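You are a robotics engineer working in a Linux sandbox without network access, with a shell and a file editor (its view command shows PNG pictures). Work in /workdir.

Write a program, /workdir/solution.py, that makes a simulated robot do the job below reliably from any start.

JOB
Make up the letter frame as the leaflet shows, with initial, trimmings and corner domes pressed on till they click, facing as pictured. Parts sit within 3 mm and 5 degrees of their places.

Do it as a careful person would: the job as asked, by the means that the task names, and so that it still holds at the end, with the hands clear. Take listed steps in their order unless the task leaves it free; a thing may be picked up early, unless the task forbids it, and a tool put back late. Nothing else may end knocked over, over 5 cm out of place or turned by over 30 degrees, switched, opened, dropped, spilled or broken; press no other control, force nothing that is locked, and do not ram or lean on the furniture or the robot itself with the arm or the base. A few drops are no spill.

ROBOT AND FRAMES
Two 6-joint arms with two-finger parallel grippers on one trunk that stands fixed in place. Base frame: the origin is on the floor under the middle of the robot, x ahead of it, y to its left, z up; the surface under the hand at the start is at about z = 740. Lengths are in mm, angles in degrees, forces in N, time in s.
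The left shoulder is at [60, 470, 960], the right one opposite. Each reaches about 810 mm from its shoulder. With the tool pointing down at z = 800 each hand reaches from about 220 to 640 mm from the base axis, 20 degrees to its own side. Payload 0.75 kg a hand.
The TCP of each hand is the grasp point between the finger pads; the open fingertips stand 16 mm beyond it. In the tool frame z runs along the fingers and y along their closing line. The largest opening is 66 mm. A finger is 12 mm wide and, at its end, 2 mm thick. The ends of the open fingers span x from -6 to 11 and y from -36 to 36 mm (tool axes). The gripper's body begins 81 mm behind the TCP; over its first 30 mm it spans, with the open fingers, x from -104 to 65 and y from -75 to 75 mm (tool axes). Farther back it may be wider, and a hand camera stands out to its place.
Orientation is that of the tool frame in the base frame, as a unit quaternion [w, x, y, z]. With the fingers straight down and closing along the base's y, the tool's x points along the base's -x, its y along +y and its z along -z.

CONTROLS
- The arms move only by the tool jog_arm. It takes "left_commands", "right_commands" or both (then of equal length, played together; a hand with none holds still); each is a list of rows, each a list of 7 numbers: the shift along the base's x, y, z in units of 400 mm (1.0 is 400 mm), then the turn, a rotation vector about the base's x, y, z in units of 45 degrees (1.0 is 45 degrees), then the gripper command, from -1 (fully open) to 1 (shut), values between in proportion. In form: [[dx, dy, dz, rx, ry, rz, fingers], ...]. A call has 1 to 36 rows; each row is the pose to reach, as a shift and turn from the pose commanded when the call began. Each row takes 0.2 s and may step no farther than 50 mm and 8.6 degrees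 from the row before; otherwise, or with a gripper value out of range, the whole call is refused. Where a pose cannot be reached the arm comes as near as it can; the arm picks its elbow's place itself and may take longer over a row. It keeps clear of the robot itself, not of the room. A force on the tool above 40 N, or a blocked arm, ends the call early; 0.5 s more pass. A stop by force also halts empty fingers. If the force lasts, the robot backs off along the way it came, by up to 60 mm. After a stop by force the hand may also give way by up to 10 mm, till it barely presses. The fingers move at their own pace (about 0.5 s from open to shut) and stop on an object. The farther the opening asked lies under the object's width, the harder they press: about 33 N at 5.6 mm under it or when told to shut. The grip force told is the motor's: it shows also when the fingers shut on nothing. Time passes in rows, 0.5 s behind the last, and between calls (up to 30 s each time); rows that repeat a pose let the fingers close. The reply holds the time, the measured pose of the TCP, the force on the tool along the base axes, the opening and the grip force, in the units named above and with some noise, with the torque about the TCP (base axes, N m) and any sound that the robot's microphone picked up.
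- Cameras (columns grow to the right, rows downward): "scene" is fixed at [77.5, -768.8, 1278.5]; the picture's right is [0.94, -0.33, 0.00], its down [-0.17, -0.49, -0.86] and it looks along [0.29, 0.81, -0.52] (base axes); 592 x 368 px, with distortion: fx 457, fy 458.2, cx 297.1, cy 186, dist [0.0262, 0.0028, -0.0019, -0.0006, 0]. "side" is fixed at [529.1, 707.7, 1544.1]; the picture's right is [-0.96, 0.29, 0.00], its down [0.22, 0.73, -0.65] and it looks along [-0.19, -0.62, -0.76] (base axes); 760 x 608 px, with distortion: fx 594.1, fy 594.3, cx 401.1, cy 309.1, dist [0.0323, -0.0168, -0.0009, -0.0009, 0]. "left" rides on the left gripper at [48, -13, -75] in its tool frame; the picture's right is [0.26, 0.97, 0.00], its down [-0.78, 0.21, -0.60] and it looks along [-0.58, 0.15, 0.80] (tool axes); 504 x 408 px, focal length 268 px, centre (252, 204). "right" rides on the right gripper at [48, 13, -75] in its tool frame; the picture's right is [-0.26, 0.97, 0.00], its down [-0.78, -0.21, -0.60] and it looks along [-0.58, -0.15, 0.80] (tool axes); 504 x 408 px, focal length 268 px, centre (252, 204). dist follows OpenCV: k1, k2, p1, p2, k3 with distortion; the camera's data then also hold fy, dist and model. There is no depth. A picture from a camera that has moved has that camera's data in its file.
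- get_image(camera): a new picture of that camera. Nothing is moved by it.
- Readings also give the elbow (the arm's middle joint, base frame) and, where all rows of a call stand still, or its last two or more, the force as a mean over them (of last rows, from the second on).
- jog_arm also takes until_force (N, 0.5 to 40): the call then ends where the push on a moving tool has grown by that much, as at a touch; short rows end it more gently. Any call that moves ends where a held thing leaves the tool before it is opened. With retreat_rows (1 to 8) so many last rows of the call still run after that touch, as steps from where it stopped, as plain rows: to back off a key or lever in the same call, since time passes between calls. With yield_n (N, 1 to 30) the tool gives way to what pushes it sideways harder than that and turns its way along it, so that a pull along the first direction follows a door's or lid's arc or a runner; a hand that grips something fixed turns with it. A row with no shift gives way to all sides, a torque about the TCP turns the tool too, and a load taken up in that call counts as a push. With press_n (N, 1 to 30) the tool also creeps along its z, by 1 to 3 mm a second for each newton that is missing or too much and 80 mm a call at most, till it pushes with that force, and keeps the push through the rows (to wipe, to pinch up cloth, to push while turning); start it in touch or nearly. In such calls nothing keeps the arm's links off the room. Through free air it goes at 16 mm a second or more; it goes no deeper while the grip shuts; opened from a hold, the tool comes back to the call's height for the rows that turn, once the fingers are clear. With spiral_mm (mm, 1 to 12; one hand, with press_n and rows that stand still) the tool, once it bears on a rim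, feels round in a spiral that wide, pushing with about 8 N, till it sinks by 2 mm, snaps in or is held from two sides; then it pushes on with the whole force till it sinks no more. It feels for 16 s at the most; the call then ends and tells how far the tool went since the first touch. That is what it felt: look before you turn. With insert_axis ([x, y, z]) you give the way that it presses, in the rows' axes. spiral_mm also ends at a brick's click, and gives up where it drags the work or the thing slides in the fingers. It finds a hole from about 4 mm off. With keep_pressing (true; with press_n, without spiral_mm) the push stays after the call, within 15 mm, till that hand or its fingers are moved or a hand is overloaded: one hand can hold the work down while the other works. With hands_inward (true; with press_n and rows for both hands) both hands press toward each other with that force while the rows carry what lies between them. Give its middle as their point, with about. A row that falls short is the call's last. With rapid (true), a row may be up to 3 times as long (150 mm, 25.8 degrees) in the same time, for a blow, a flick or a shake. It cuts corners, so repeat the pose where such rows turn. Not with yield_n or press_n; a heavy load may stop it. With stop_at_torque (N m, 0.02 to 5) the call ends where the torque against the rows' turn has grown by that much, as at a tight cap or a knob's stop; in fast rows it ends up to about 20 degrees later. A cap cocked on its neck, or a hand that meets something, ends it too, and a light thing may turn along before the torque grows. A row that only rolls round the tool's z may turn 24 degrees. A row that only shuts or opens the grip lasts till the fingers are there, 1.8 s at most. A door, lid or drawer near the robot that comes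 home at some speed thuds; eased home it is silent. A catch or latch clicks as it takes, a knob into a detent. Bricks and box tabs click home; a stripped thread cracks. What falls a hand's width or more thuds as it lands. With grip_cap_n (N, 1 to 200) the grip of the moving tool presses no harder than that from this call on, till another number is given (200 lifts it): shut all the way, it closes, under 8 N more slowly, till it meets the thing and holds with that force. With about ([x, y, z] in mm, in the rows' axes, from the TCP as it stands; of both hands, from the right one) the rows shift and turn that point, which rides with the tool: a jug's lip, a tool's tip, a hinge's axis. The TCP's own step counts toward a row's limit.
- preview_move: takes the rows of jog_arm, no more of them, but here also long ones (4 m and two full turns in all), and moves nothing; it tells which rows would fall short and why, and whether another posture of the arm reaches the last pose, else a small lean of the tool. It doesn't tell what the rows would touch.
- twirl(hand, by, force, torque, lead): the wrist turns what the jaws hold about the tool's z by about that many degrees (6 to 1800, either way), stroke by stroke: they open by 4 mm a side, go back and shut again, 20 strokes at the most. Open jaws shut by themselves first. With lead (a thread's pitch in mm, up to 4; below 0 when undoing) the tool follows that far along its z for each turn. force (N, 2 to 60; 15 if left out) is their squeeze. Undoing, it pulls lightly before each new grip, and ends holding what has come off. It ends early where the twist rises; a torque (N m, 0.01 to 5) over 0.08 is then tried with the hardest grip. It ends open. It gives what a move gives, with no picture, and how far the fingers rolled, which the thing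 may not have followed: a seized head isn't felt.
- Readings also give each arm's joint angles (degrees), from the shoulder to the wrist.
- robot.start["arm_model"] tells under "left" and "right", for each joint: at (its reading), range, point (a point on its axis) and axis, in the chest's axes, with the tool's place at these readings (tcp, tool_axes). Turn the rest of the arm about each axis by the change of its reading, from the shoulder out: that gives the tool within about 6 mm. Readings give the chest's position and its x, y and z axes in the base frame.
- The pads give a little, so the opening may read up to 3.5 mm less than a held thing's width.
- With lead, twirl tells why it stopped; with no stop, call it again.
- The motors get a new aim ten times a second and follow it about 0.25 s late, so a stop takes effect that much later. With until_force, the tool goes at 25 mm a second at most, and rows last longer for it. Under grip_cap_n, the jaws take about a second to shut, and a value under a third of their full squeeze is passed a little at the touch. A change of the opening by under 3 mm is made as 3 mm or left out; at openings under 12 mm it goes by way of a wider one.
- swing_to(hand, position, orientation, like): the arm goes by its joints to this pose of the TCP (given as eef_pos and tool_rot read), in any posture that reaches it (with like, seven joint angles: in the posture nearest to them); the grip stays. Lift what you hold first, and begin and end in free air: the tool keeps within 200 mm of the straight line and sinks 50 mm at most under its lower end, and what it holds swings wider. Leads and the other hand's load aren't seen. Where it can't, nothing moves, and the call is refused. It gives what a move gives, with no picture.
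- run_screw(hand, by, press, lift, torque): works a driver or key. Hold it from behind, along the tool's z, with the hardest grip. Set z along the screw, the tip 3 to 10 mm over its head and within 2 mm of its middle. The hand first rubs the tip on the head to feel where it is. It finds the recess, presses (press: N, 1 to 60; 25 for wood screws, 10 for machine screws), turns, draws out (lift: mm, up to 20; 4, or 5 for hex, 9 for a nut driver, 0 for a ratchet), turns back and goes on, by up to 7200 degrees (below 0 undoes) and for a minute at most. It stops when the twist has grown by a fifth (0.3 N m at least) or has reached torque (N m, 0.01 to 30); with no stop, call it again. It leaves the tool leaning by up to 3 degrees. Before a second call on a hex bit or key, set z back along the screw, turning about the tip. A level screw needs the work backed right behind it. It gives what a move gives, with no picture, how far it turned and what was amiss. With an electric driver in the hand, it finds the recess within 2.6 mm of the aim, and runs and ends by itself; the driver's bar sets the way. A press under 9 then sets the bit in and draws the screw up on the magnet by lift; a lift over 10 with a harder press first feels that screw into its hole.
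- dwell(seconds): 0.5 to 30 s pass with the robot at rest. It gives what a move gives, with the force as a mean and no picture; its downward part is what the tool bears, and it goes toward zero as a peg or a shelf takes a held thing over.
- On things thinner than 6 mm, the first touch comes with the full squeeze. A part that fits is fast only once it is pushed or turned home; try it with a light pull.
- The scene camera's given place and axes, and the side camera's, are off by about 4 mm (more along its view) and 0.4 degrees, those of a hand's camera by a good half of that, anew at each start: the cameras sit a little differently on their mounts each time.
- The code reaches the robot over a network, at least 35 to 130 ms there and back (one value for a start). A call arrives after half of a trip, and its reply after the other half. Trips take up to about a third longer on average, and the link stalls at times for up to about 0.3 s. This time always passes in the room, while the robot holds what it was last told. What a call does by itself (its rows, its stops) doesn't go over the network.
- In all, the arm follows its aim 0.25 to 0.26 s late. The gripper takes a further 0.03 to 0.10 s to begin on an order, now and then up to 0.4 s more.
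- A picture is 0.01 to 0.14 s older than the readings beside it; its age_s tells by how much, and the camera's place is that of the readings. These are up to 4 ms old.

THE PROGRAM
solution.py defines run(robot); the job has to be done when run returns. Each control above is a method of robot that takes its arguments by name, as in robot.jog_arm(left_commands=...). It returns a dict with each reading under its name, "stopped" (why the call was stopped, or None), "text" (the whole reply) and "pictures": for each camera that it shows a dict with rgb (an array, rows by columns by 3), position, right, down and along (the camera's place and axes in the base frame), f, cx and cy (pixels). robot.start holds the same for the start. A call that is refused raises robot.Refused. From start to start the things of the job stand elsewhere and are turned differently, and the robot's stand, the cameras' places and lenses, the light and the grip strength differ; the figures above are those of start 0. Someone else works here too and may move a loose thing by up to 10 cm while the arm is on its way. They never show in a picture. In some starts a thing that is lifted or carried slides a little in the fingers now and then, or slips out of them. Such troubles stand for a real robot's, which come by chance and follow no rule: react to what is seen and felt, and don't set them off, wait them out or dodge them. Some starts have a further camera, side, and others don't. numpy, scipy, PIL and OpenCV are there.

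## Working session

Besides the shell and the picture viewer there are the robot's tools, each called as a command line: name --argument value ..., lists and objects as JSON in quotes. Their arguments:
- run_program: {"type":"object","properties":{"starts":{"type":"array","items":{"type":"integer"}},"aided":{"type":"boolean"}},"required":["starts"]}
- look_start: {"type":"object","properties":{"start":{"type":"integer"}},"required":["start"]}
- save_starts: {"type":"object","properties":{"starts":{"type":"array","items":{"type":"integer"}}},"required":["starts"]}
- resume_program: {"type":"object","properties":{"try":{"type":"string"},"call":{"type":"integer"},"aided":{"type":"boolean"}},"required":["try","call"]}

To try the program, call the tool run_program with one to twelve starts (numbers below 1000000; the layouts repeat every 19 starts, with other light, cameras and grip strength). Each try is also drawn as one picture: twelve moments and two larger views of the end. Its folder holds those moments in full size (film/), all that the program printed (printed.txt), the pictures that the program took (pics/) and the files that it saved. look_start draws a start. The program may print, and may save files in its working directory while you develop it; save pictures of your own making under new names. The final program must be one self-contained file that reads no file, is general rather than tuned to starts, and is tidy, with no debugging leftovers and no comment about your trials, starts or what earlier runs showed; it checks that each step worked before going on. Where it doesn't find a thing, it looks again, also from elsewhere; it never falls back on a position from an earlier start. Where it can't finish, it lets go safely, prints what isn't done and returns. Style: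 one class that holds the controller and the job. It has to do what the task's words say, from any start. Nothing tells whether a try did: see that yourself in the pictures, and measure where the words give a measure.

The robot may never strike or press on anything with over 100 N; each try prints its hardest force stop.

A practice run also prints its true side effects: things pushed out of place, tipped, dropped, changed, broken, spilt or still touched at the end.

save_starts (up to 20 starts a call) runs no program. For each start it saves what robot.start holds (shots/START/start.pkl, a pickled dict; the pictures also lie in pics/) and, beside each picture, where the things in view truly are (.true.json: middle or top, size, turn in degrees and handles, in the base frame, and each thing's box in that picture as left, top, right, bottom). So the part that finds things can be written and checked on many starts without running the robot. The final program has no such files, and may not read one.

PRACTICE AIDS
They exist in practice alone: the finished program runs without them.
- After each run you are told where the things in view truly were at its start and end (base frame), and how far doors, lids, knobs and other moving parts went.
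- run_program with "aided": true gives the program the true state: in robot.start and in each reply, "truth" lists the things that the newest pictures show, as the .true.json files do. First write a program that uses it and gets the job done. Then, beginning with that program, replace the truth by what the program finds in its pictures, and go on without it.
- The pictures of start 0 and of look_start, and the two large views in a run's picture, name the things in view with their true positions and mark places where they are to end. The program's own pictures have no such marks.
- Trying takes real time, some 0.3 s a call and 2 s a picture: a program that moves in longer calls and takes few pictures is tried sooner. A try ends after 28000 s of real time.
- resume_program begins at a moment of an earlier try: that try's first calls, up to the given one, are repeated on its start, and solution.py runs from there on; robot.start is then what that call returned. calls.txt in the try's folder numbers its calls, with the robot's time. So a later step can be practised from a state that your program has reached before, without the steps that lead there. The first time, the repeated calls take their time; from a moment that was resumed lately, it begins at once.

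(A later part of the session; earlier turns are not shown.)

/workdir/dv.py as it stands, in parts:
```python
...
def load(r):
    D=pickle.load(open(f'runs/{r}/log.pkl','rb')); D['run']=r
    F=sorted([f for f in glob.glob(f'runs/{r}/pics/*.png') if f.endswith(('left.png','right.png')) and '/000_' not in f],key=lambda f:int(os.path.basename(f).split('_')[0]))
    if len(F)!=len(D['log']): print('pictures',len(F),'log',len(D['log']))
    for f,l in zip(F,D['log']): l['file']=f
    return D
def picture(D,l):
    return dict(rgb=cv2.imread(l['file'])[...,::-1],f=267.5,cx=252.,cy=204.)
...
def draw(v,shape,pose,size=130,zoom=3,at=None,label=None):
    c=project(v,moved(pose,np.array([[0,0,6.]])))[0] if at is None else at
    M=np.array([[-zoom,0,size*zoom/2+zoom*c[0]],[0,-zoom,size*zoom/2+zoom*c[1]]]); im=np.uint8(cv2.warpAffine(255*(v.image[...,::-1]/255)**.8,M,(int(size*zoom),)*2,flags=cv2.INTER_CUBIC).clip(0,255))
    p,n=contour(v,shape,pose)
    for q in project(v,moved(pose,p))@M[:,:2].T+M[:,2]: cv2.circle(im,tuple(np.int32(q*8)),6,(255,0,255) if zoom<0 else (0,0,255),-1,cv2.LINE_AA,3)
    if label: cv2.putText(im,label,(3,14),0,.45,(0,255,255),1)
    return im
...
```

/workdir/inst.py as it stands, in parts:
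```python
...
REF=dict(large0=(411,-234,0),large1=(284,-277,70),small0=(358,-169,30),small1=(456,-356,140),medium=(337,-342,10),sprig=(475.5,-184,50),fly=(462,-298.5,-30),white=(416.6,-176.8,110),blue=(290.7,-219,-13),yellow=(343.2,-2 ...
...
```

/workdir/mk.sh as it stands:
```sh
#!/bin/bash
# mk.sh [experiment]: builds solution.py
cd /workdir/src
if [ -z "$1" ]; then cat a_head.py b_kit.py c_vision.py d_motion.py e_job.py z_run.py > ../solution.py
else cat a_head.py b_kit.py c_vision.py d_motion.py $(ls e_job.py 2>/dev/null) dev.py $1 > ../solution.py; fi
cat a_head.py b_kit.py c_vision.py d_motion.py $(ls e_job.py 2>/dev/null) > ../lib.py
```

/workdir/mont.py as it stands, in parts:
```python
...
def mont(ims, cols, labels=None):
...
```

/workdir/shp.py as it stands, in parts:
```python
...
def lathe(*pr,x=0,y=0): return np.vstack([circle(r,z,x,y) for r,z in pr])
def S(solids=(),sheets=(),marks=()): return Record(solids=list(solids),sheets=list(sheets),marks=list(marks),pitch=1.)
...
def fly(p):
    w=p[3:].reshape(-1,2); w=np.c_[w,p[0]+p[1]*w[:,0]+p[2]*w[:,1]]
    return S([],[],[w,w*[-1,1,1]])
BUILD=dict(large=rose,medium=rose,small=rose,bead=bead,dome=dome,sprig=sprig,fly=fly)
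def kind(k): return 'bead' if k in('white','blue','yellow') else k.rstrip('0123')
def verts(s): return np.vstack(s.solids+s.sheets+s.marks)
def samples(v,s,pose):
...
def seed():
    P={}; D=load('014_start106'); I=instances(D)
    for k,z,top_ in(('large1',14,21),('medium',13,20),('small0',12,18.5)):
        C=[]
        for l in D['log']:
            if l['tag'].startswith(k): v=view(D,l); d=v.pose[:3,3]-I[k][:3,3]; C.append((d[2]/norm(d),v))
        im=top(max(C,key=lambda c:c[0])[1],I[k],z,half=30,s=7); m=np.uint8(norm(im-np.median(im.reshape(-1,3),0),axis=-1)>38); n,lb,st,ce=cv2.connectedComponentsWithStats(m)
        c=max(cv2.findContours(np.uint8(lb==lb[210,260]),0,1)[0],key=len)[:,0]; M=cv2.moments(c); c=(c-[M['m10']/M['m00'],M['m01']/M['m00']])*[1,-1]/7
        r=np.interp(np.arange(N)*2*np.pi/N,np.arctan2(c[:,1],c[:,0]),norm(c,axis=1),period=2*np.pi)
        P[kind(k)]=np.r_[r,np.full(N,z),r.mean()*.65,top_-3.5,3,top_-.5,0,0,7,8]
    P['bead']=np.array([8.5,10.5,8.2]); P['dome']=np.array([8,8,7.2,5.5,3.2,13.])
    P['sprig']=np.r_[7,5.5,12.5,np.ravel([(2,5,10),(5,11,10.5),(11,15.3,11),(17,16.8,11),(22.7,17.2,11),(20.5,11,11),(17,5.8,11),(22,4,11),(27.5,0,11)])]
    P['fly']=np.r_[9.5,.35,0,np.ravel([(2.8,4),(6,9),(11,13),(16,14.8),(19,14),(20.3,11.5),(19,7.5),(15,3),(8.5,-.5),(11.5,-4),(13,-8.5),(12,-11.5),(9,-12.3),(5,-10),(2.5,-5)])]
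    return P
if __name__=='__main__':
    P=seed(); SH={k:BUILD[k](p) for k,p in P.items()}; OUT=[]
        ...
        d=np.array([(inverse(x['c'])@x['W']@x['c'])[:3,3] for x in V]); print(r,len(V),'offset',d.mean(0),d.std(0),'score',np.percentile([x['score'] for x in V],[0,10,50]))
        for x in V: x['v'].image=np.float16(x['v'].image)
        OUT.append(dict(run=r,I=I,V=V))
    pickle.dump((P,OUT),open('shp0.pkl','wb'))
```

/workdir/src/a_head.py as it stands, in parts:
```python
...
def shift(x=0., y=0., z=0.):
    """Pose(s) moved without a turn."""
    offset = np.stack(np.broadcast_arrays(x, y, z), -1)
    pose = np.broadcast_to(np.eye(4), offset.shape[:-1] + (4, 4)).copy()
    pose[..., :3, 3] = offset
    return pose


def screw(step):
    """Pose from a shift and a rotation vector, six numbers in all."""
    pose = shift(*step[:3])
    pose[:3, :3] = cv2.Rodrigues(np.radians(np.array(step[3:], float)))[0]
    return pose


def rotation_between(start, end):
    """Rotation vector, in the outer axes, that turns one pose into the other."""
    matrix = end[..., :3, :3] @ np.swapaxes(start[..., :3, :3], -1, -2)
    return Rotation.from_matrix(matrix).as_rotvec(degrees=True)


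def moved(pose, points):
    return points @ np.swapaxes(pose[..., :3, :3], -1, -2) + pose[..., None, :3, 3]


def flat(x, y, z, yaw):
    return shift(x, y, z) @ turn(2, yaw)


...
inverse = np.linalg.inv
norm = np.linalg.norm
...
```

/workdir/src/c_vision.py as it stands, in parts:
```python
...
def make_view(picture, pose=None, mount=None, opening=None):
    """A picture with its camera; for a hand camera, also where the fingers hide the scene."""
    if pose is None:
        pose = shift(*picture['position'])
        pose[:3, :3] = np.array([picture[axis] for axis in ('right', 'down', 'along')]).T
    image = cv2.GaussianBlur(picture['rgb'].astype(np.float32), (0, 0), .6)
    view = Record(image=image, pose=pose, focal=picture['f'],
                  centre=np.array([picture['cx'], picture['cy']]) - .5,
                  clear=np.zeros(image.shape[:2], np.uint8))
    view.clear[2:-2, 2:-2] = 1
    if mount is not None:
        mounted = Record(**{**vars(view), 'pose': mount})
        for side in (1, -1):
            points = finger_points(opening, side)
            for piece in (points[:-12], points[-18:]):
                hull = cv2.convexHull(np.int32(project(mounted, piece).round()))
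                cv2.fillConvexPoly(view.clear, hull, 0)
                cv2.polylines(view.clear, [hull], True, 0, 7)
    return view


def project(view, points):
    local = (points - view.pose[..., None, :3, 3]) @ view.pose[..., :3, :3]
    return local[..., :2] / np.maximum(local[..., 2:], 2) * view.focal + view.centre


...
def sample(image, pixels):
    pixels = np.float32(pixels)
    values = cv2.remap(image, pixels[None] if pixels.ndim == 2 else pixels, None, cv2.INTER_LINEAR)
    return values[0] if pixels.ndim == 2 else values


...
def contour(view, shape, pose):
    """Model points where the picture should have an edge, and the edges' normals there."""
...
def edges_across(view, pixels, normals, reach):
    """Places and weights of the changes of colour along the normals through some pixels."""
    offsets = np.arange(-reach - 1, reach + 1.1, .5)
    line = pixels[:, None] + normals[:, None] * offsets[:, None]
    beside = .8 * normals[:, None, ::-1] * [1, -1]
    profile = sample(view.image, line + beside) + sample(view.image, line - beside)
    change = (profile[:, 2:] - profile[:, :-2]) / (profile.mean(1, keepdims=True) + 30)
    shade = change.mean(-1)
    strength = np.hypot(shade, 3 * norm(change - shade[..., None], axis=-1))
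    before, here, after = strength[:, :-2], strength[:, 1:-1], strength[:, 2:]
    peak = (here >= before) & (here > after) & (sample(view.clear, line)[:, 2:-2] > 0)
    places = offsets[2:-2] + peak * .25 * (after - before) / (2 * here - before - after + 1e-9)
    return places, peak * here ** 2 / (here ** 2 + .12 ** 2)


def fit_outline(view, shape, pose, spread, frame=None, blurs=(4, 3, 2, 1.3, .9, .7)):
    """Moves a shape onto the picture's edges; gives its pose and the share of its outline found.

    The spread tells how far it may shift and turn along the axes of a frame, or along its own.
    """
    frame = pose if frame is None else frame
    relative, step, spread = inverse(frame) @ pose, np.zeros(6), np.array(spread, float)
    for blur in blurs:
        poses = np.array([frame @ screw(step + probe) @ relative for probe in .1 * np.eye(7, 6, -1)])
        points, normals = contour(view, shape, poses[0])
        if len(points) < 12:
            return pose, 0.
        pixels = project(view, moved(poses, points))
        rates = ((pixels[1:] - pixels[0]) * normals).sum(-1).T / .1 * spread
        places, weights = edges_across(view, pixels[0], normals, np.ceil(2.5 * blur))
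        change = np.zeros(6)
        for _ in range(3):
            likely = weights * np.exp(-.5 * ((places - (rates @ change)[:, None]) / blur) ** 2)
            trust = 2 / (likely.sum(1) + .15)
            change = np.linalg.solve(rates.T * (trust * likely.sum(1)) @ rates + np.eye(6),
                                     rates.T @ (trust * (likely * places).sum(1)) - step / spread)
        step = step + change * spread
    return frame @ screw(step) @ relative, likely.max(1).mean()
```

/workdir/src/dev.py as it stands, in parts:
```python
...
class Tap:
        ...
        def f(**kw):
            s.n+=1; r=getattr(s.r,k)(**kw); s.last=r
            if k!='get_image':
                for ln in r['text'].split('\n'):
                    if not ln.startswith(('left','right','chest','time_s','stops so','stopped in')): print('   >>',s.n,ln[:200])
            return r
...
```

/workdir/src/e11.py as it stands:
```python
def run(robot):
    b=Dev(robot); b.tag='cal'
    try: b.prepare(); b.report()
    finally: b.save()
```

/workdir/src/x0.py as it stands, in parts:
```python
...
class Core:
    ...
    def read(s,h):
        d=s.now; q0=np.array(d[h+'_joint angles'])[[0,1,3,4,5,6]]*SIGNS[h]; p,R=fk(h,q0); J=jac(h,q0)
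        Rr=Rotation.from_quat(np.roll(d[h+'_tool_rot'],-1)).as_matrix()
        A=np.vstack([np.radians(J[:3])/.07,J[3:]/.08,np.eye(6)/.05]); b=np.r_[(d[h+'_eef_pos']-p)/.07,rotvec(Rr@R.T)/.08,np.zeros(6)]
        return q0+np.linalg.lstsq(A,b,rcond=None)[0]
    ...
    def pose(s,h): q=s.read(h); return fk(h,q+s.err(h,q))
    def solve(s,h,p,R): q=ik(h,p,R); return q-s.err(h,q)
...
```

```bash
cd /workdir; cat > shp2.py <<'EOF'
from shp import *
def V32(x):
    v=Record(**vars(x['v'])); v.image=np.float32(v.image); return v
def regular(k,p,p0):
    if BUILD[k] is rose:
        r,z=p[:N],p[N:2*N]; d2=lambda a:np.roll(a,1)+np.roll(a,-1)-2*a
        return np.r_[d2(r)/1.,d2(z)/.25,(p[2*N:]-p0[2*N:])/[1,1,1,.3,.5,.5,1,.5]]
    return (p-p0)/(.5 if k!='fly' else np.r_[2,.2,.1,np.full(len(p)-3,.4)])
def bundle(P,OUT,blurs,minscore):
    P0={k:p.copy() for k,p in P.items()}
    for blur in blurs:
        col={}; n=0
        def alloc(key,m):
            nonlocal n
            if key not in col: col[key]=n; n+=m
            return col[key]+np.arange(m)
        SH={k:BUILD[k](p) for k,p in P.items()}; VV={k:verts(s) for k,s in SH.items()}
        dV={k:np.array([(verts(BUILD[k](p+e))-VV[k])/.01 for e in .01*np.eye(len(p))]) for k,p in P.items()}
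        H=np.zeros((2400,2400)); g=np.zeros(2400); stat={k:[] for k in P}
        def add(ix,J,r): H[np.ix_(ix,ix)]+=J.T@J; g[ix]+=J.T@r
        for k,p in P.items():
            r0=regular(k,p,P0[k]); add(alloc(k,len(p)),np.array([(regular(k,p+e,P0[k])-r0)/.01 for e in .01*np.eye(len(p))]).T,-r0)
        for ri,R in enumerate(OUT):
            R.setdefault('d',{k:np.zeros(3) for k in R['I']})
            for k in R['I']:
                sg=np.array([.35,.35,.4]) if kind(k) in('large','medium','small','dome') else np.array([2,2,4.])
                if kind(k)=='bead': sg[2]=.01
                if k=='sprig': sg[2]=.4
                if kind(k)=='dome': sg[2]=.01
                add(alloc((ri,k),3),np.diag(1/sg),-R['d'][k]/sg)
            for vi,x in enumerate(R['V']):
                if x['score']<minscore: continue
                v=V32(x); iv=alloc((ri,vi),6); F=x['W']@x['c']; sg=np.array([5,5,4,.6,.6,1.5]); add(iv,np.diag(1/sg),-np.r_[(F-x['c'])[:3,3],rotation_between(x['c'],F)]/sg); sc=[]
                for k in x['ks']:
                    kk=kind(k); loc=R['I'][k]@flat(*R['d'][k][:2],0,R['d'][k][2]); pose=x['W']@loc
                    a,b,t,nr=samples(v,SH[kk],pose)
                    if len(a)<15: continue
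                    pt=VV[kk][a]*(1-t)+VV[kk][b]*t; W=moved(pose,pt); px=project(v,W)
                    G=np.stack([((project(v,W+e)-px)*nr).sum(1)/.01 for e in .01*np.eye(3)],1)
                    pl,w=edges_across(v,px,nr,np.ceil(2.5*blur)); lk=w*np.exp(-.5*(pl/blur)**2); tg=(lk*pl).sum(1)/(lk.sum(1)+1e-9); wt=np.sqrt(2*lk.sum(1)/(lk.sum(1)+.15))
                    Gl=G@pose[:3,:3]; Js=((dV[kk][:,a]*(1-t)+dV[kk][:,b]*t)*Gl).sum(-1).T
                    Gf=G@F[:3,:3]; Jv=np.c_[Gf,np.radians(np.cross(moved(inverse(F),W),Gf))]; Gi=G@(x['W']@R['I'][k])[:3,:3]
                    Ji=np.c_[Gi[:,:2],np.radians(np.cross(pt,Gl)[:,2])]
                    add(np.r_[alloc(kk,len(P[kk])),iv,alloc((ri,k),3)],np.c_[Js,Jv,Ji]*wt[:,None],tg*wt); stat[kk].append((lk.max(1).mean(),np.sqrt(np.average(tg**2,weights=wt**2+1e-9))))
        d=np.linalg.solve(H[:n,:n],g[:n])
        for key,c in col.items():
            if key in P: P[key]=P[key]+d[c:c+len(P[key])]
            elif isinstance(key[1],str): OUT[key[0]]['d'][key[1]]+=d[c:c+3]
            else: x=OUT[key[0]]['V'][key[1]]; x['W']=x['W']@x['c']@screw(d[c:c+6])@inverse(x['c'])
        print(blur,{k:np.median(s,0).round(2).tolist() for k,s in stat.items()})
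def refit(P,OUT):
    SH={k:BUILD[k](p) for k,p in P.items()}
    for R in OUT:
        m=np.median([(inverse(x['c'])@x['W']@x['c'])[:3,3] for x in R['V']],0)
        for x in R['V']:
            v=V32(x); I={k:R['I'][k]@flat(*R['d'][k][:2],0,R['d'][k][2]) for k in x['ks']}
            sh=S(*[[moved(I[k],y) for k in I for y in getattr(SH[kind(k)],a)] for a in('solids','sheets','marks')])
            best=fit_outline(v,sh,x['W'],[3,3,3,.5,.5,1],x['c'],(1.3,1))
            if best[1]<.6: best=max([best]+[fit_outline(v,sh,shift(*(m+d)),[3,3,3,.5,.5,1],x['c'],(6,4,3,2,1.3,1)) for d in np.vstack([np.eye(3)*4,-4*np.eye(3),np.eye(3)*8,-8*np.eye(3),np.zeros(3)])],key=lambda f:f[1])
            x['W'],x['score']=best
        d=np.array([(inverse(x['c'])@x['W']@x['c'])[:3,3] for x in R['V'] if x['score']>.55]); print(R['run'],len(d),'offset',d.mean(0),d.std(0),'score',np.percentile([x['score'] for x in R['V']],[0,10,50]))
if __name__=='__main__':
    P,OUT=pickle.load(open('shp0.pkl','rb'))
    bundle(P,OUT,(2,2,1.5,1.5,1,1),.5); refit(P,OUT); bundle(P,OUT,(1.5,1.5,1,1,.8,.8),.58); refit(P,OUT); bundle(P,OUT,(1,1,.7,.7,.7,.7),.58)
    pickle.dump((P,OUT),open('shp1.pkl','wb'))
    for k,p in P.items(): print(k,p.round(1).tolist())
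EOF
time python shp2.py
```

```text
2 {'large': [0.67, 0.96], 'medium': [0.75, 0.79], 'small': [0.14, 0.99], 'bead': [0.77, 0.89], 'dome': [0.91, 0.62], 'sprig': [0.77, 0.77], 'fly': [0.75, 0.85]}
2 {'large': [0.72, 0.76], 'medium': [0.81, 0.57], 'small': [0.15, 0.93], 'bead': [0.83, 0.54], 'dome': [0.94, 0.38], 'sprig': [0.81, 0.51], 'fly': [0.78, 0.79]}
1.5 {'large': [0.71, 0.62], 'medium': [0.79, 0.45], 'small': [0.15, 0.75], 'bead': [0.83, 0.46], 'dome': [0.94, 0.28], 'sprig': [0.81, 0.44], 'fly': [0.74, 0.71]}
1.5 {'large': [0.73, 0.59], 'medium': [0.81, 0.4], 'small': [0.16, 0.75], 'bead': [0.83, 0.45], 'dome': [0.94, 0.26], 'sprig': [0.82, 0.43], 'fly': [0.76, 0.66]}
1 {'large': [0.68, 0.54], 'medium': [0.78, 0.37], 'small': [0.15, 0.57], 'bead': [0.78, 0.43], 'dome': [0.91, 0.31], 'sprig': [0.8, 0.38], 'fly': [0.68, 0.61]}
1 {'large': [0.71, 0.47], 'medium': [0.79, 0.36], 'small': [0.15, 0.57], 'bead': [0.78, 0.43], 'dome': [0.93, 0.26], 'sprig': [0.81, 0.36], 'fly': [0.7, 0.61]}
013_start104 33 offset [-0.72 -2.13  1.58] [0.76 0.62 0.65] score [0.31 0.41 0.77]
014_start107 33 offset [2.35 0.19 1.12] [0.55 0.45 0.6 ] score [0.19 0.41 0.77]
014_start106 32 offset [ 0.61 -3.13 -0.8 ] [0.76 1.35 0.62] score [0.19 0.38 0.72]
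014_start100 34 offset [ 6.24  3.46 -0.23] [0.85 0.73 0.84] score [0.31 0.4  0.75]
014_start116 29 offset [-6.88 -4.93 -0.08] [2.29 1.74 2.07] score [0.19 0.31 0.64]
1.5 {'large': [0.77, 0.49], 'medium': [0.82, 0.38], 'small': [0.19, 0.81], 'bead': [0.83, 0.47], 'dome': [0.94, 0.27], 'sprig': [0.83, 0.37], 'fly': [0.79, 0.61]}
1.5 {'large': [0.77, 0.47], 'medium': [0.82, 0.36], 'small': [0.2, 0.77], 'bead': [0.83, 0.45], 'dome': [0.94, 0.26], 'sprig': [0.83, 0.37], 'fly': [0.79, 0.6]}
1 {'large': [0.72, 0.44], 'medium': [0.79, 0.34], 'small': [0.19, 0.6], 'bead': [0.77, 0.43], 'dome': [0.92, 0.26], 'sprig': [0.81, 0.35], 'fly': [0.71, 0.57]}
1 {'large': [0.73, 0.43], 'medium': [0.79, 0.31], 'small': [0.19, 0.56], 'bead': [0.78, 0.43], 'dome': [0.92, 0.26], 'sprig': [0.81, 0.34], 'fly': [0.71, 0.55]}
0.8 {'large': [0.71, 0.42], 'medium': [0.76, 0.34], 'small': [0.18, 0.5], 'bead': [0.74, 0.4], 'dome': [0.91, 0.26], 'sprig': [0.79, 0.32], 'fly': [0.66, 0.54]}
0.8 {'large': [0.72, 0.41], 'medium': [0.77, 0.33], 'small': [0.18, 0.47], 'bead': [0.74, 0.41], 'dome': [0.91, 0.26], 'sprig': [0.79, 0.33], 'fly': [0.67, 0.54]}
013_start104 33 offset [-0.5  -2.23  1.54] [0.78 0.56 0.48] score [0.32 0.4  0.78]
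014_start107 33 offset [2.47 0.16 1.06] [0.58 0.53 0.45] score [0.21 0.42 0.78]
014_start106 32 offset [ 0.79 -3.65 -0.75] [0.77 0.85 0.58] score [0.19 0.38 0.77]
014_start100 34 offset [ 6.37  3.61 -0.13] [0.65 0.84 0.66] score [0.31 0.39 0.77]
014_start116 30 offset [-7.66 -5.08 -0.16] [1.79 1.71 1.53] score [0.21 0.37 0.7 ]
1 {'large': [0.75, 0.42], 'medium': [0.79, 0.35], 'small': [0.19, 0.59], 'bead': [0.78, 0.43], 'dome': [0.93, 0.26], 'sprig': [0.8, 0.36], 'fly': [0.73, 0.53]}
1 {'large': [0.75, 0.43], 'medium': [0.79, 0.36], 'small': [0.19, 0.56], 'bead': [0.78, 0.42], 'dome': [0.92, 0.26], 'sprig': [0.81, 0.34], 'fly': [0.73, 0.51]}
0.7 {'large': [0.69, 0.41], 'medium': [0.76, 0.34], 'small': [0.18, 0.46], 'bead': [0.72, 0.41], 'dome': [0.89, 0.26], 'sprig': [0.77, 0.32], 'fly': [0.64, 0.5]}
0.7 {'large': [0.69, 0.4], 'medium': [0.75, 0.34], 'small': [0.18, 0.44], 'bead': [0.73, 0.39], 'dome': [0.89, 0.26], 'sprig': [0.77, 0.31], 'fly': [0.64, 0.48]}
0.7 {'large': [0.7, 0.4], 'medium': [0.75, 0.32], 'small': [0.18, 0.44], 'bead': [0.73, 0.38], 'dome': [0.9, 0.25], 'sprig': [0.77, 0.31], 'fly': [0.64, 0.49]}
0.7 {'large': [0.7, 0.4], 'medium': [0.75, 0.33], 'small': [0.18, 0.45], 'bead': [0.73, 0.38], 'dome': [0.9, 0.25], 'sprig': [0.77, 0.31], 'fly': [0.65, 0.48]}
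large [16.7, 15.8, 15.6, 16.3, 16.4, 16.3, 16.6, 16.6, 14.9, 12.8, 14.6, 15.2, 15.8, 16.1, 16.3, 16.1, 15.4, 13.9, 13.8, 15.1, 16.5, 17.7, 18.5, 19.1, 18.9, 18.2, 16.4, 15.5, 15.9, 15.9, 15.7, 15.4, 15.3, 14.5, 14.6, 16.3, 17.4, 18.1, 18.1, 17.4, 13.1, 12.7, 11.4, 10.5, 10.7, 12.3, 14.2, 14.7, 13.7, 12.5, 12.3, 13.0, 13.5, 13.3, 12.7, 12.6, 12.4, 11.9, 11.3, 11.2, 11.2, 11.5, 12.3, 13.0, 12.9, 12.8, 12.3, 11.8, 12.6, 14.0, 14.9, 15.1, 15.0, 14.0, 11.7, 10.8, 12.5, 14.0, 14.1, 13.5, 11.9, 17.6, 3.0, 20.5, -0.5, -0.3, 7.5, 8.0]
medium [14.5, 15.8, 16.5, 16.5, 16.1, 15.6, 14.8, 14.9, 16.0, 16.2, 15.7, 14.7, 13.9, 13.3, 12.2, 12.9, 14.2, 15.2, 16.2, 17.0, 17.1, 16.3, 15.0, 13.1, 13.3, 15.3, 16.9, 17.1, 16.7, 16.4, 16.2, 14.9, 14.0, 15.2, 16.1, 16.4, 16.5, 16.3, 15.3, 14.1, 10.8, 11.4, 12.2, 12.6, 12.7, 12.7, 12.3, 11.0, 10.9, 11.5, 11.7, 11.6, 11.6, 11.9, 11.6, 10.5, 10.3, 11.3, 12.3, 13.1, 13.6, 13.7, 13.3, 12.5, 11.4, 11.2, 11.8, 12.7, 13.3, 13.7, 13.7, 12.8, 11.6, 11.6, 12.2, 12.3, 12.3, 12.1, 11.8, 11.3, 9.6, 17.5, 5.2, 20.1, -0.4, 0.5, 7.5, 8.0]
small [30.3, 31.2, 33.0, 35.1, 37.3, 39.9, 40.7, 41.1, 40.1, 37.0, 36.4, 39.7, 40.1, 37.5, 35.3, 34.0, 33.3, 33.0, 33.2, 34.0, 35.7, 37.8, 36.0, 34.7, 34.0, 35.6, 34.1, 31.3, 28.5, 27.1, 27.1, 27.8, 28.5, 29.2, 31.4, 32.8, 32.6, 31.5, 30.4, 29.9, 13.9, 14.3, 14.7, 15.2, 15.6, 16.0, 16.4, 16.7, 16.6, 16.1, 15.5, 15.0, 14.0, 12.9, 12.2, 11.8, 11.6, 11.7, 12.0, 12.5, 13.3, 14.3, 15.2, 16.1, 16.9, 17.8, 18.3, 18.2, 17.6, 16.6, 15.5, 14.6, 13.9, 13.5, 13.2, 13.1, 13.0, 13.1, 13.3, 13.6, 25.3, 16.9, 3.0, 18.0, -0.4, 0.7, 5.2, 8.0]
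bead [8.8, 11.0, 8.9]
dome [7.8, 7.7, 7.7, 6.5, 3.6, 13.0]
sprig [7.4, 5.8, 12.1, 1.8, 5.2, 9.4, 5.5, 12.2, 10.2, 9.5, 15.1, 10.9, 14.6, 16.4, 11.5, 22.0, 17.2, 12.4, 19.4, 9.8, 11.5, 16.6, 5.2, 10.9, 18.8, 5.3, 12.9, 27.6, 0.0, 14.8]
fly [9.5, 0.3, 0.0, 3.3, 6.5, 4.0, 9.8, 9.5, 13.9, 15.5, 15.4, 19.1, 14.3, 20.6, 11.4, 19.7, 7.4, 15.5, 2.6, 8.2, -0.4, 14.1, -4.9, 11.9, -8.6, 11.3, -13.0, 8.4, -12.6, 4.5, -10.1, 2.8, -6.3]
real	1m9.971s
user	1m19.159s
sys	0m0.941s
```

```bash
cd /workdir; cat > t21.py <<'EOF'
from shp2 import *
P,OUT=pickle.load(open('shp1.pkl','rb'))
# mean edge profile across the far rim of beads, by run and colour
for R in OUT:
    D=load(R['run']); L={l['n']:l for l in D['log']}
    for k in('white','blue','yellow'):
        rows=[]
        for x in R['V']:
            if k not in x['ks'] or x['score']<.6: continue
            v=V32(x); raw=np.float32(picture(D,L[x['n']])['rgb']); pose=x['W']@R['I'][k]@flat(*R['d'][k][:2],0,0)
            d=v.pose[:3,3]-pose[:3,3]; s=S([lathe((8.5,0),(8.5,11))]); pose,sc=fit_outline(v,s,pose,[2,2,.01,.01,.01,.01],blurs=(1.5,1,1))
            p,n=contour(v,s,pose); px=project(v,moved(pose,p)); c=px.mean(0); n*=np.sign(((px-c)*n).sum(1))[:,None]
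            side=project(v,moved(pose,np.array([[0,0,11.],[0,0,0]]))); up=side[0]-side[1]; up/=norm(up); m=(abs(n@up)<.45)
            o=np.arange(-4,4.1,.25); res=[]
            for g in(1,2.2):
                pr=sample((raw/255)**g,px[m][:,None]+n[m][:,None]*o[:,None]).mean(0).sum(-1); hi,lo=pr[:4].mean(),pr[-4:].mean(); res.append(((pr-lo)/(hi-lo)).clip(0,1).sum()*.25-4.125)
                if g==1: w=1/(-np.diff((pr-lo)/(hi-lo)).min()/.25)
            rows.append([norm(d),*res,w])
        rows=np.array(rows); near=rows[:,0]<150
        print(R['run'],k,'near',near.sum(),np.median(rows[near],0) if near.any() else '','far',(~near).sum(),np.median(rows[~near],0) if (~near).any() else '')
EOF
python t21.py
```

```text
013_start104 white near 4 [140.14   0.23  -0.08   2.71] far 2 [172.89  -0.05  -0.19   2.27]
013_start104 blue near 3 [134.41  -0.09  -0.09   3.  ] far 2 [184.79  -0.93  -0.36   2.52]
013_start104 yellow near 5 [141.07  -0.29  -0.08   3.1 ] far 3 [188.07  -1.04  -0.49   1.31]
014_start107 white near 5 [141.47   0.06  -0.07   2.74] far 3 [168.47  -0.04  -0.23   2.07]
014_start107 blue near 4 [137.49  -0.16  -0.3    3.54] far 1 [163.81  -0.6   -0.5    3.32]
014_start107 yellow near 5 [132.53   0.05  -0.15   2.79] far 6 [162.82  -0.53  -0.31   2.39]
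014_start106 white near 2 [130.36   0.59   0.31   2.92] far 1 [181.67  -0.05  -0.07   2.34]
014_start106 blue near 3 [136.84  -0.1   -0.35   3.26] far 1 [160.57  -0.31  -0.34   3.44]
014_start106 yellow near 3 [137.59   0.02  -0.11   2.98] far 1 [161.6   -0.5   -0.4    2.88]
014_start100 white near 3 [144.85   0.11  -0.24   3.34] far 1 [181.5    0.07  -0.03   2.41]
014_start100 blue near 4 [142.1   -0.01  -0.21   3.39] far 1 [204.62  -0.7   -0.57   2.9 ]
014_start100 yellow near 6 [146.57   0.38  -0.13   2.74] far 6 [165.21  -0.04  -0.16   2.83]
014_start116 white near 1 [135.66   0.16  -0.19   3.41] far 5 [165.06   0.08  -0.21   3.41]
014_start116 blue near 1 [147.48  -0.16  -0.37   3.58] far 2 [169.37  -1.46  -0.76   3.02]
014_start116 yellow near 5 [144.95  -0.14  -0.15   3.85] far 4 [173.97  -0.19  -0.25   3.5 ]
```

```bash
cd /workdir; python - <<'EOF'
p='src/c_vision.py'; s=open(p).read()
a=s.index('    image = cv2.GaussianBlur'); b=s.index('    view.clear[2:-2')
s=s[:a]+'''    light = cv2.GaussianBlur(np.float32(picture['rgb'] / 255) ** 2.2, (0, 0), .6)
    view = Record(light=light, image=255 * light ** (1 / 2.2), pose=pose, focal=picture['f'],
                  centre=np.array([picture['cx'], picture['cy']]) - .5,
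                  clear=np.zeros(light.shape[:2], np.uint8))
'''+s[b:]
a=s.index('    profile = sample(view.image'); b=s.index('def fit_outline')
s=s[:a]+'''    profile = sample(view.light, line + beside) + sample(view.light, line - beside)
    level = profile[:, 2:] + profile[:, :-2] + .02
    change = (profile[:, 2:] - profile[:, :-2]) / level
    shade = change.mean(-1)
    contrast = np.hypot(shade, 3 * norm(change - shade[..., None], axis=-1))
    strength = contrast * level.mean(-1)
    before, here, after = strength[:, :-2], strength[:, 1:-1], strength[:, 2:]
    peak = (here >= before) & (here > after) & (sample(view.clear, line)[:, 2:-2] > 0)
    places = offsets[2:-2] + peak * .25 * (after - before) / (2 * here - before - after + 1e-9)
    return places, peak * (contrast ** 2 / (contrast ** 2 + .1 ** 2))[:, 1:-1]


'''+s[b:]
open(p,'w').write(s)
s=open('shp.py').read()
s=s.replace("m=np.uint8(norm(im-np.median(im.reshape(-1,3),0),axis=-1)>38)","m=np.uint8(norm(im-np.median(im.reshape(-1,3),0),axis=-1)>38) if k!='small0' else np.uint8(im[...,1]>1.15*im[...,0])")
s=s.replace("x['v'].image=np.float16(x['v'].image)","x['v'].light=np.float16(x['v'].light); x['v'].image=None")
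s=s.replace("""    return S([],[],[w,w*[-1,1,1]])""","""    return S([],[],[w,w*[-1,1,1]])""")
open('shp.py','w').write(s)
s=open('shp2.py').read()
s=s.replace("v.image=np.float32(v.image)","v.light=np.float32(v.light); v.image=255*v.light**(1/2.2)")
s=s.replace("""    return (p-p0)/(.5 if k!='fly' else np.r_[2,.2,.1,np.full(len(p)-3,.4)])""","""    p0=SEED[k]
    return (p-p0)/(.25 if k!='fly' else np.r_[2,.2,.1,np.full(len(p)-3,.15)])""").replace("def V32","SEED=seed()\ndef V32")
open('shp2.py','w').write(s)
EOF
./mk.sh e11.py; python shp.py; python shp2.py | tail -14
cat > t22.py <<'EOF'
from shp2 import *
P,OUT=pickle.load(open('shp1.pkl','rb')); SH={k:BUILD[k](p) for k,p in P.items()}; ims=[]
for k in('large1','medium','small0','sprig','fly','white','dome2'):
    C=[(R,x) for R in OUT[:4] for x in R['V'] if k in x['ks'] and x['score']>.6 and (x['tag'].startswith(k) or k=='dome2')]
    C.sort(key=lambda c:(c[1]['v'].pose[2,3]-744)/norm(c[1]['v'].pose[:3,3]-c[0]['I'][k][:3,3]))
    for i in np.linspace(0,len(C)-1,4).astype(int):
        R,x=C[i]; ims.append(draw(V32(x),SH[kind(k)],x['W']@R['I'][k]@flat(*R['d'][k][:2],0,R['d'][k][2]),100,2.8))
cv2.imwrite('v/a.png',mont([ims[4*i+j] for j in range(4) for i in range(7)],7))
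for k in OUT[1]['d']: print(k,np.mean([R['d'][k] for R in OUT if k in R['d']],0))
EOF
python t22.py
```

```text
013_start104 46 offset [-0.23 -2.69  0.89] [1.36 1.7  3.48] score [0.46 0.58 0.67]
014_start107 46 offset [ 2.86 -0.44 -0.2 ] [1.7  1.98 3.94] score [0.39 0.53 0.62]
014_start106 45 offset [ 1.68 -3.77 -1.75] [2.12 2.35 2.22] score [0.48 0.51 0.63]
014_start100 46 offset [ 6.41  3.19 -3.47] [2.72 3.59 4.34] score [0.33 0.4  0.52]
014_start116 46 offset [-2.18 -2.62 -3.06] [4.25 3.01 5.3 ] score [0.21 0.25 0.34]
014_start116 45 offset [-7.87 -6.63 -1.2 ] [1.8  4.24 5.09] score [0.51 0.65 0.75]
1 {'large': [0.75, 0.45], 'medium': [0.82, 0.34], 'small': [0.78, 0.41], 'bead': [0.78, 0.46], 'dome': [0.87, 0.46], 'sprig': [0.83, 0.38], 'fly': [0.74, 0.55]}
1 {'large': [0.74, 0.44], 'medium': [0.83, 0.33], 'small': [0.78, 0.42], 'bead': [0.78, 0.47], 'dome': [0.9, 0.37], 'sprig': [0.83, 0.38], 'fly': [0.75, 0.54]}
0.7 {'large': [0.68, 0.42], 'medium': [0.79, 0.32], 'small': [0.73, 0.37], 'bead': [0.72, 0.43], 'dome': [0.85, 0.35], 'sprig': [0.79, 0.34], 'fly': [0.63, 0.5]}
0.7 {'large': [0.69, 0.41], 'medium': [0.79, 0.31], 'small': [0.74, 0.35], 'bead': [0.72, 0.43], 'dome': [0.8, 0.42], 'sprig': [0.79, 0.34], 'fly': [0.65, 0.51]}
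0.7 {'large': [0.69, 0.41], 'medium': [0.79, 0.31], 'small': [0.74, 0.36], 'bead': [0.72, 0.43], 'dome': [0.84, 0.36], 'sprig': [0.79, 0.34], 'fly': [0.64, 0.51]}
0.7 {'large': [0.69, 0.41], 'medium': [0.79, 0.32], 'small': [0.74, 0.35], 'bead': [0.72, 0.42], 'dome': [0.85, 0.35], 'sprig': [0.79, 0.34], 'fly': [0.65, 0.51]}
large [16.6, 15.7, 15.4, 16.2, 16.3, 16.2, 16.5, 16.5, 14.9, 12.6, 14.5, 15.2, 15.8, 16.1, 16.3, 16.1, 15.3, 13.8, 13.7, 15.0, 16.4, 17.6, 18.4, 19.0, 18.7, 18.0, 16.1, 15.4, 15.8, 15.7, 15.5, 15.2, 15.1, 14.3, 13.4, 16.1, 17.2, 17.9, 17.9, 17.3, 13.4, 13.0, 11.8, 10.8, 10.9, 12.5, 14.4, 14.9, 13.9, 12.6, 12.4, 13.2, 13.7, 13.4, 12.9, 12.7, 12.5, 12.0, 11.5, 11.5, 11.5, 11.7, 12.5, 13.1, 13.0, 12.9, 12.4, 12.0, 12.8, 14.2, 15.1, 15.2, 15.1, 14.7, 12.3, 11.0, 12.6, 14.2, 14.4, 13.7, 11.9, 17.3, 3.0, 20.5, -0.2, -0.3, 7.5, 8.0]
medium [14.3, 15.6, 16.3, 16.3, 15.9, 15.5, 14.7, 14.7, 15.9, 16.2, 15.7, 14.7, 13.9, 13.3, 12.3, 12.9, 14.3, 15.3, 16.3, 17.1, 17.2, 16.3, 14.9, 12.8, 13.5, 15.6, 16.9, 17.1, 16.6, 16.3, 16.0, 14.5, 13.9, 15.1, 15.9, 16.2, 16.3, 16.0, 15.1, 13.8, 11.1, 11.7, 12.5, 12.9, 12.9, 13.0, 12.6, 11.3, 11.1, 11.7, 11.9, 11.9, 11.9, 12.2, 11.9, 10.8, 10.6, 11.5, 12.5, 13.3, 13.8, 13.8, 13.4, 12.6, 11.6, 11.5, 12.1, 13.0, 13.6, 14.0, 13.9, 12.9, 11.7, 11.9, 12.5, 12.6, 12.5, 12.3, 12.0, 11.6, 8.8, 18.3, 3.0, 19.5, -0.8, 0.5, 7.5, 8.0]
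small [12.1, 10.8, 12.3, 13.4, 13.8, 13.6, 13.4, 13.3, 12.9, 11.9, 10.5, 11.5, 13.1, 14.0, 14.3, 14.0, 13.4, 12.8, 11.9, 12.2, 13.2, 13.7, 13.9, 13.8, 13.4, 12.6, 13.6, 14.2, 13.8, 13.9, 14.1, 14.0, 13.7, 12.2, 11.9, 12.8, 13.1, 13.2, 13.2, 12.9, 12.1, 11.8, 11.2, 11.2, 11.2, 11.4, 12.2, 12.9, 12.7, 11.6, 10.9, 11.0, 11.9, 12.7, 13.3, 13.5, 13.5, 13.5, 13.1, 12.3, 12.0, 12.1, 12.4, 12.5, 12.3, 11.8, 11.4, 11.6, 11.5, 11.2, 11.3, 12.0, 12.3, 11.8, 11.0, 10.8, 11.0, 11.2, 11.5, 12.0, 9.6, 15.8, 5.5, 18.8, -0.7, 0.5, 7.5, 8.0]
bead [8.7, 11.0, 8.6]
dome [7.8, 8.0, 7.6, 6.2, 3.3, 13.0]
sprig [7.3, 5.6, 12.2, 2.0, 5.1, 9.4, 5.7, 12.3, 10.3, 10.3, 15.3, 11.1, 16.8, 16.6, 11.9, 21.8, 17.0, 12.6, 19.5, 10.4, 11.6, 16.5, 5.6, 11.5, 20.2, 4.4, 13.3, 27.3, 0.0, 14.7]
fly [9.7, 0.3, 0.0, 3.4, 4.3, 3.9, 8.5, 10.6, 14.0, 15.8, 14.9, 18.7, 13.7, 19.3, 11.4, 18.9, 6.9, 14.4, 3.8, 7.7, -0.2, 12.7, -4.9, 12.1, -8.4, 11.0, -11.6, 9.2, -11.8, 5.1, -9.4, 3.1, -6.0]
large0 [ 0.15 -0.57  0.12]
large1 [ 0.3   0.29 -0.14]
small0 [ 0.7  -0.24 -0.03]
small1 [-0.02 -0.03  0.1 ]
medium [ 0.06 -0.27  0.02]
sprig [0.44 0.48 0.1 ]
fly [-0.47  0.3  -4.67]
white [ 0.61 -0.21  0.  ]
blue [0.11 1.07 0.  ]
yellow [ 0.21  0.55 -0.  ]
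dome0 [-0.44  0.01 -0.  ]
dome1 [-0.24 -0.61  0.  ]
dome2 [-0.01  0.02 -0.  ]
dome3 [ 0.42  0.81 -0.  ]
```

View /workdir/v/a.png

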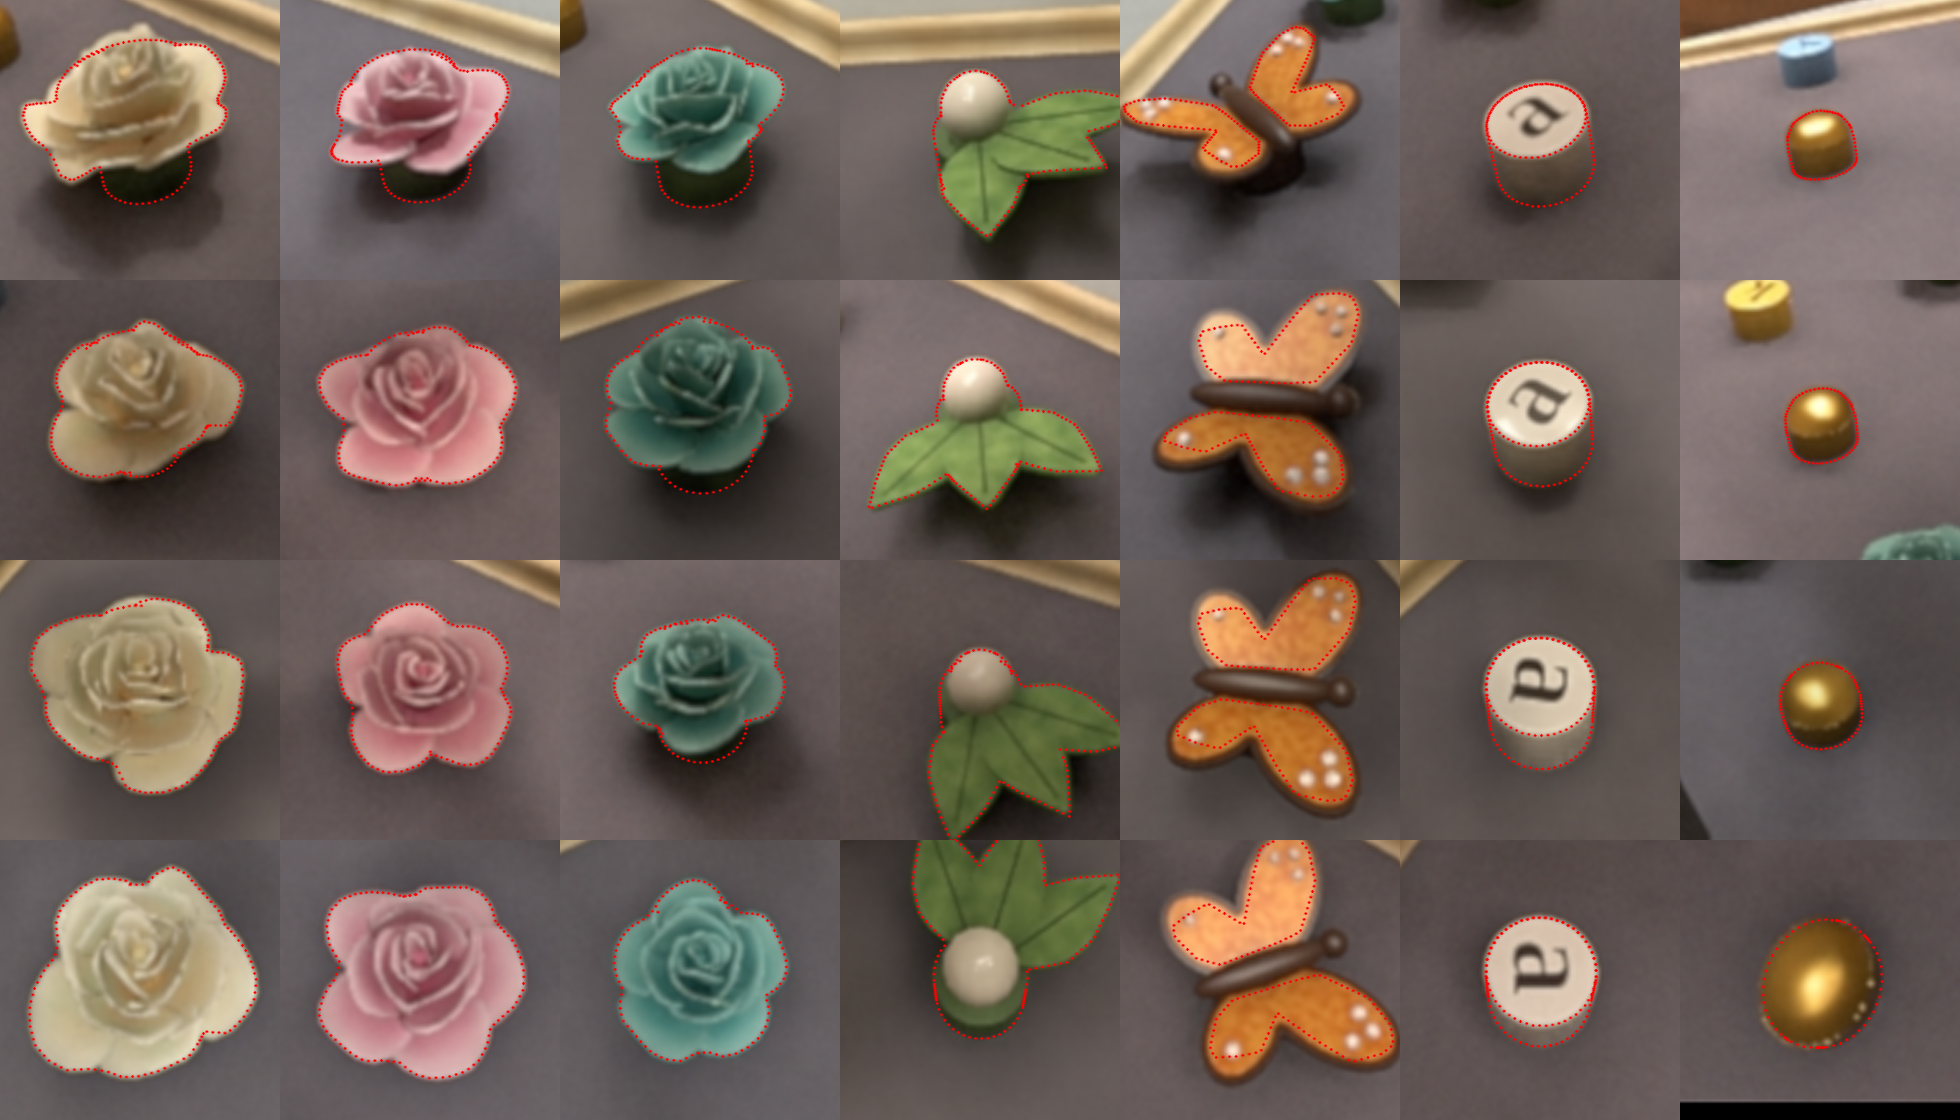

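```bash
cd /workdir; ls shots | tr '\n' ' '; ls shots/3 shots/3/pics; cat > t23.py <<'EOF'
from inst import *
import json
ref={k:np.array(v[:2],float) for k,v in REF.items() if k.rstrip('0123') in('large','small','medium','dome')}
NM=dict(large='large rose',small='small rose',medium='medium rose',dome='corner dome')
acc={k:[] for k in ref}; yaws=[]
for d in glob.glob('shots/*'):
    T={}
    for f in glob.glob(d+'/**/*.true.json',recursive=True):
        j=json.load(open(f)); j=j if isinstance(j,list) else j.get('things') or list(j.values())[0]
        for t in j: T[(t['name'],*t['centre'])]=t
    M=[t for t in T.values() if t['name']=='corner dome']
    if len(M)!=4: continue
    c=np.mean([t['centre'] for t in M],0); tray=flat(c[0],c[1],744,M[0]['yaw'])@inverse(flat(332.5,-254,744,-97)); A=[];B=[];K=[]
    for k,p in ref.items():
        q=moved(tray,np.array([[*p,744]]))[0,:2]; C=[t for t in T.values() if t['name']==NM[k.rstrip('0123')] and norm(t['centre'][:2]-q)<6]
        if C: A.append(complex(*C[0]['centre'][:2])); B.append(complex(*p)); K.append(k)
    A,B=np.array(A),np.array(B); r=np.vdot(A-A.mean(),B-B.mean()); r/=abs(r); yaws.append(M[0]['yaw']+np.degrees(np.angle(r)))
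    for k,a in zip(K,(A-A.mean())*r+B.mean()): acc[k].append(a)
for k,a in acc.items(): print(k,len(a),np.round(np.mean(a),2),np.round(np.std(a),2))
print(np.mean(yaws),np.std(yaws))
EOF
python t23.py
```

```text
0 1 10 11 12 13 14 15 16 17 18 2 3 4 5 6 7 8 9 shots/3:
pics
start.pkl

shots/3/pics:
000_left.json
000_left.png
000_left.true.json
000_right.json
000_right.png
000_right.true.json
000_scene.json
000_scene.png
000_scene.true.json
000_side.json
000_side.png
000_side.true.json
large0 19 (410.5-234j) 0.32
large1 19 (284.36-277.18j) 0.4
small0 19 (357.88-169.22j) 0.35
small1 19 (456.04-356.32j) 0.33
medium 19 (336.97-342j) 0.37
dome0 19 (277.41-334.8j) 0.28
dome1 19 (403.63-291.73j) 0.37
dome2 19 (350.99-226.83j) 0.38
dome3 19 (298.24-161.93j) 0.29
-96.83504617962984 0.39129254459394025
```

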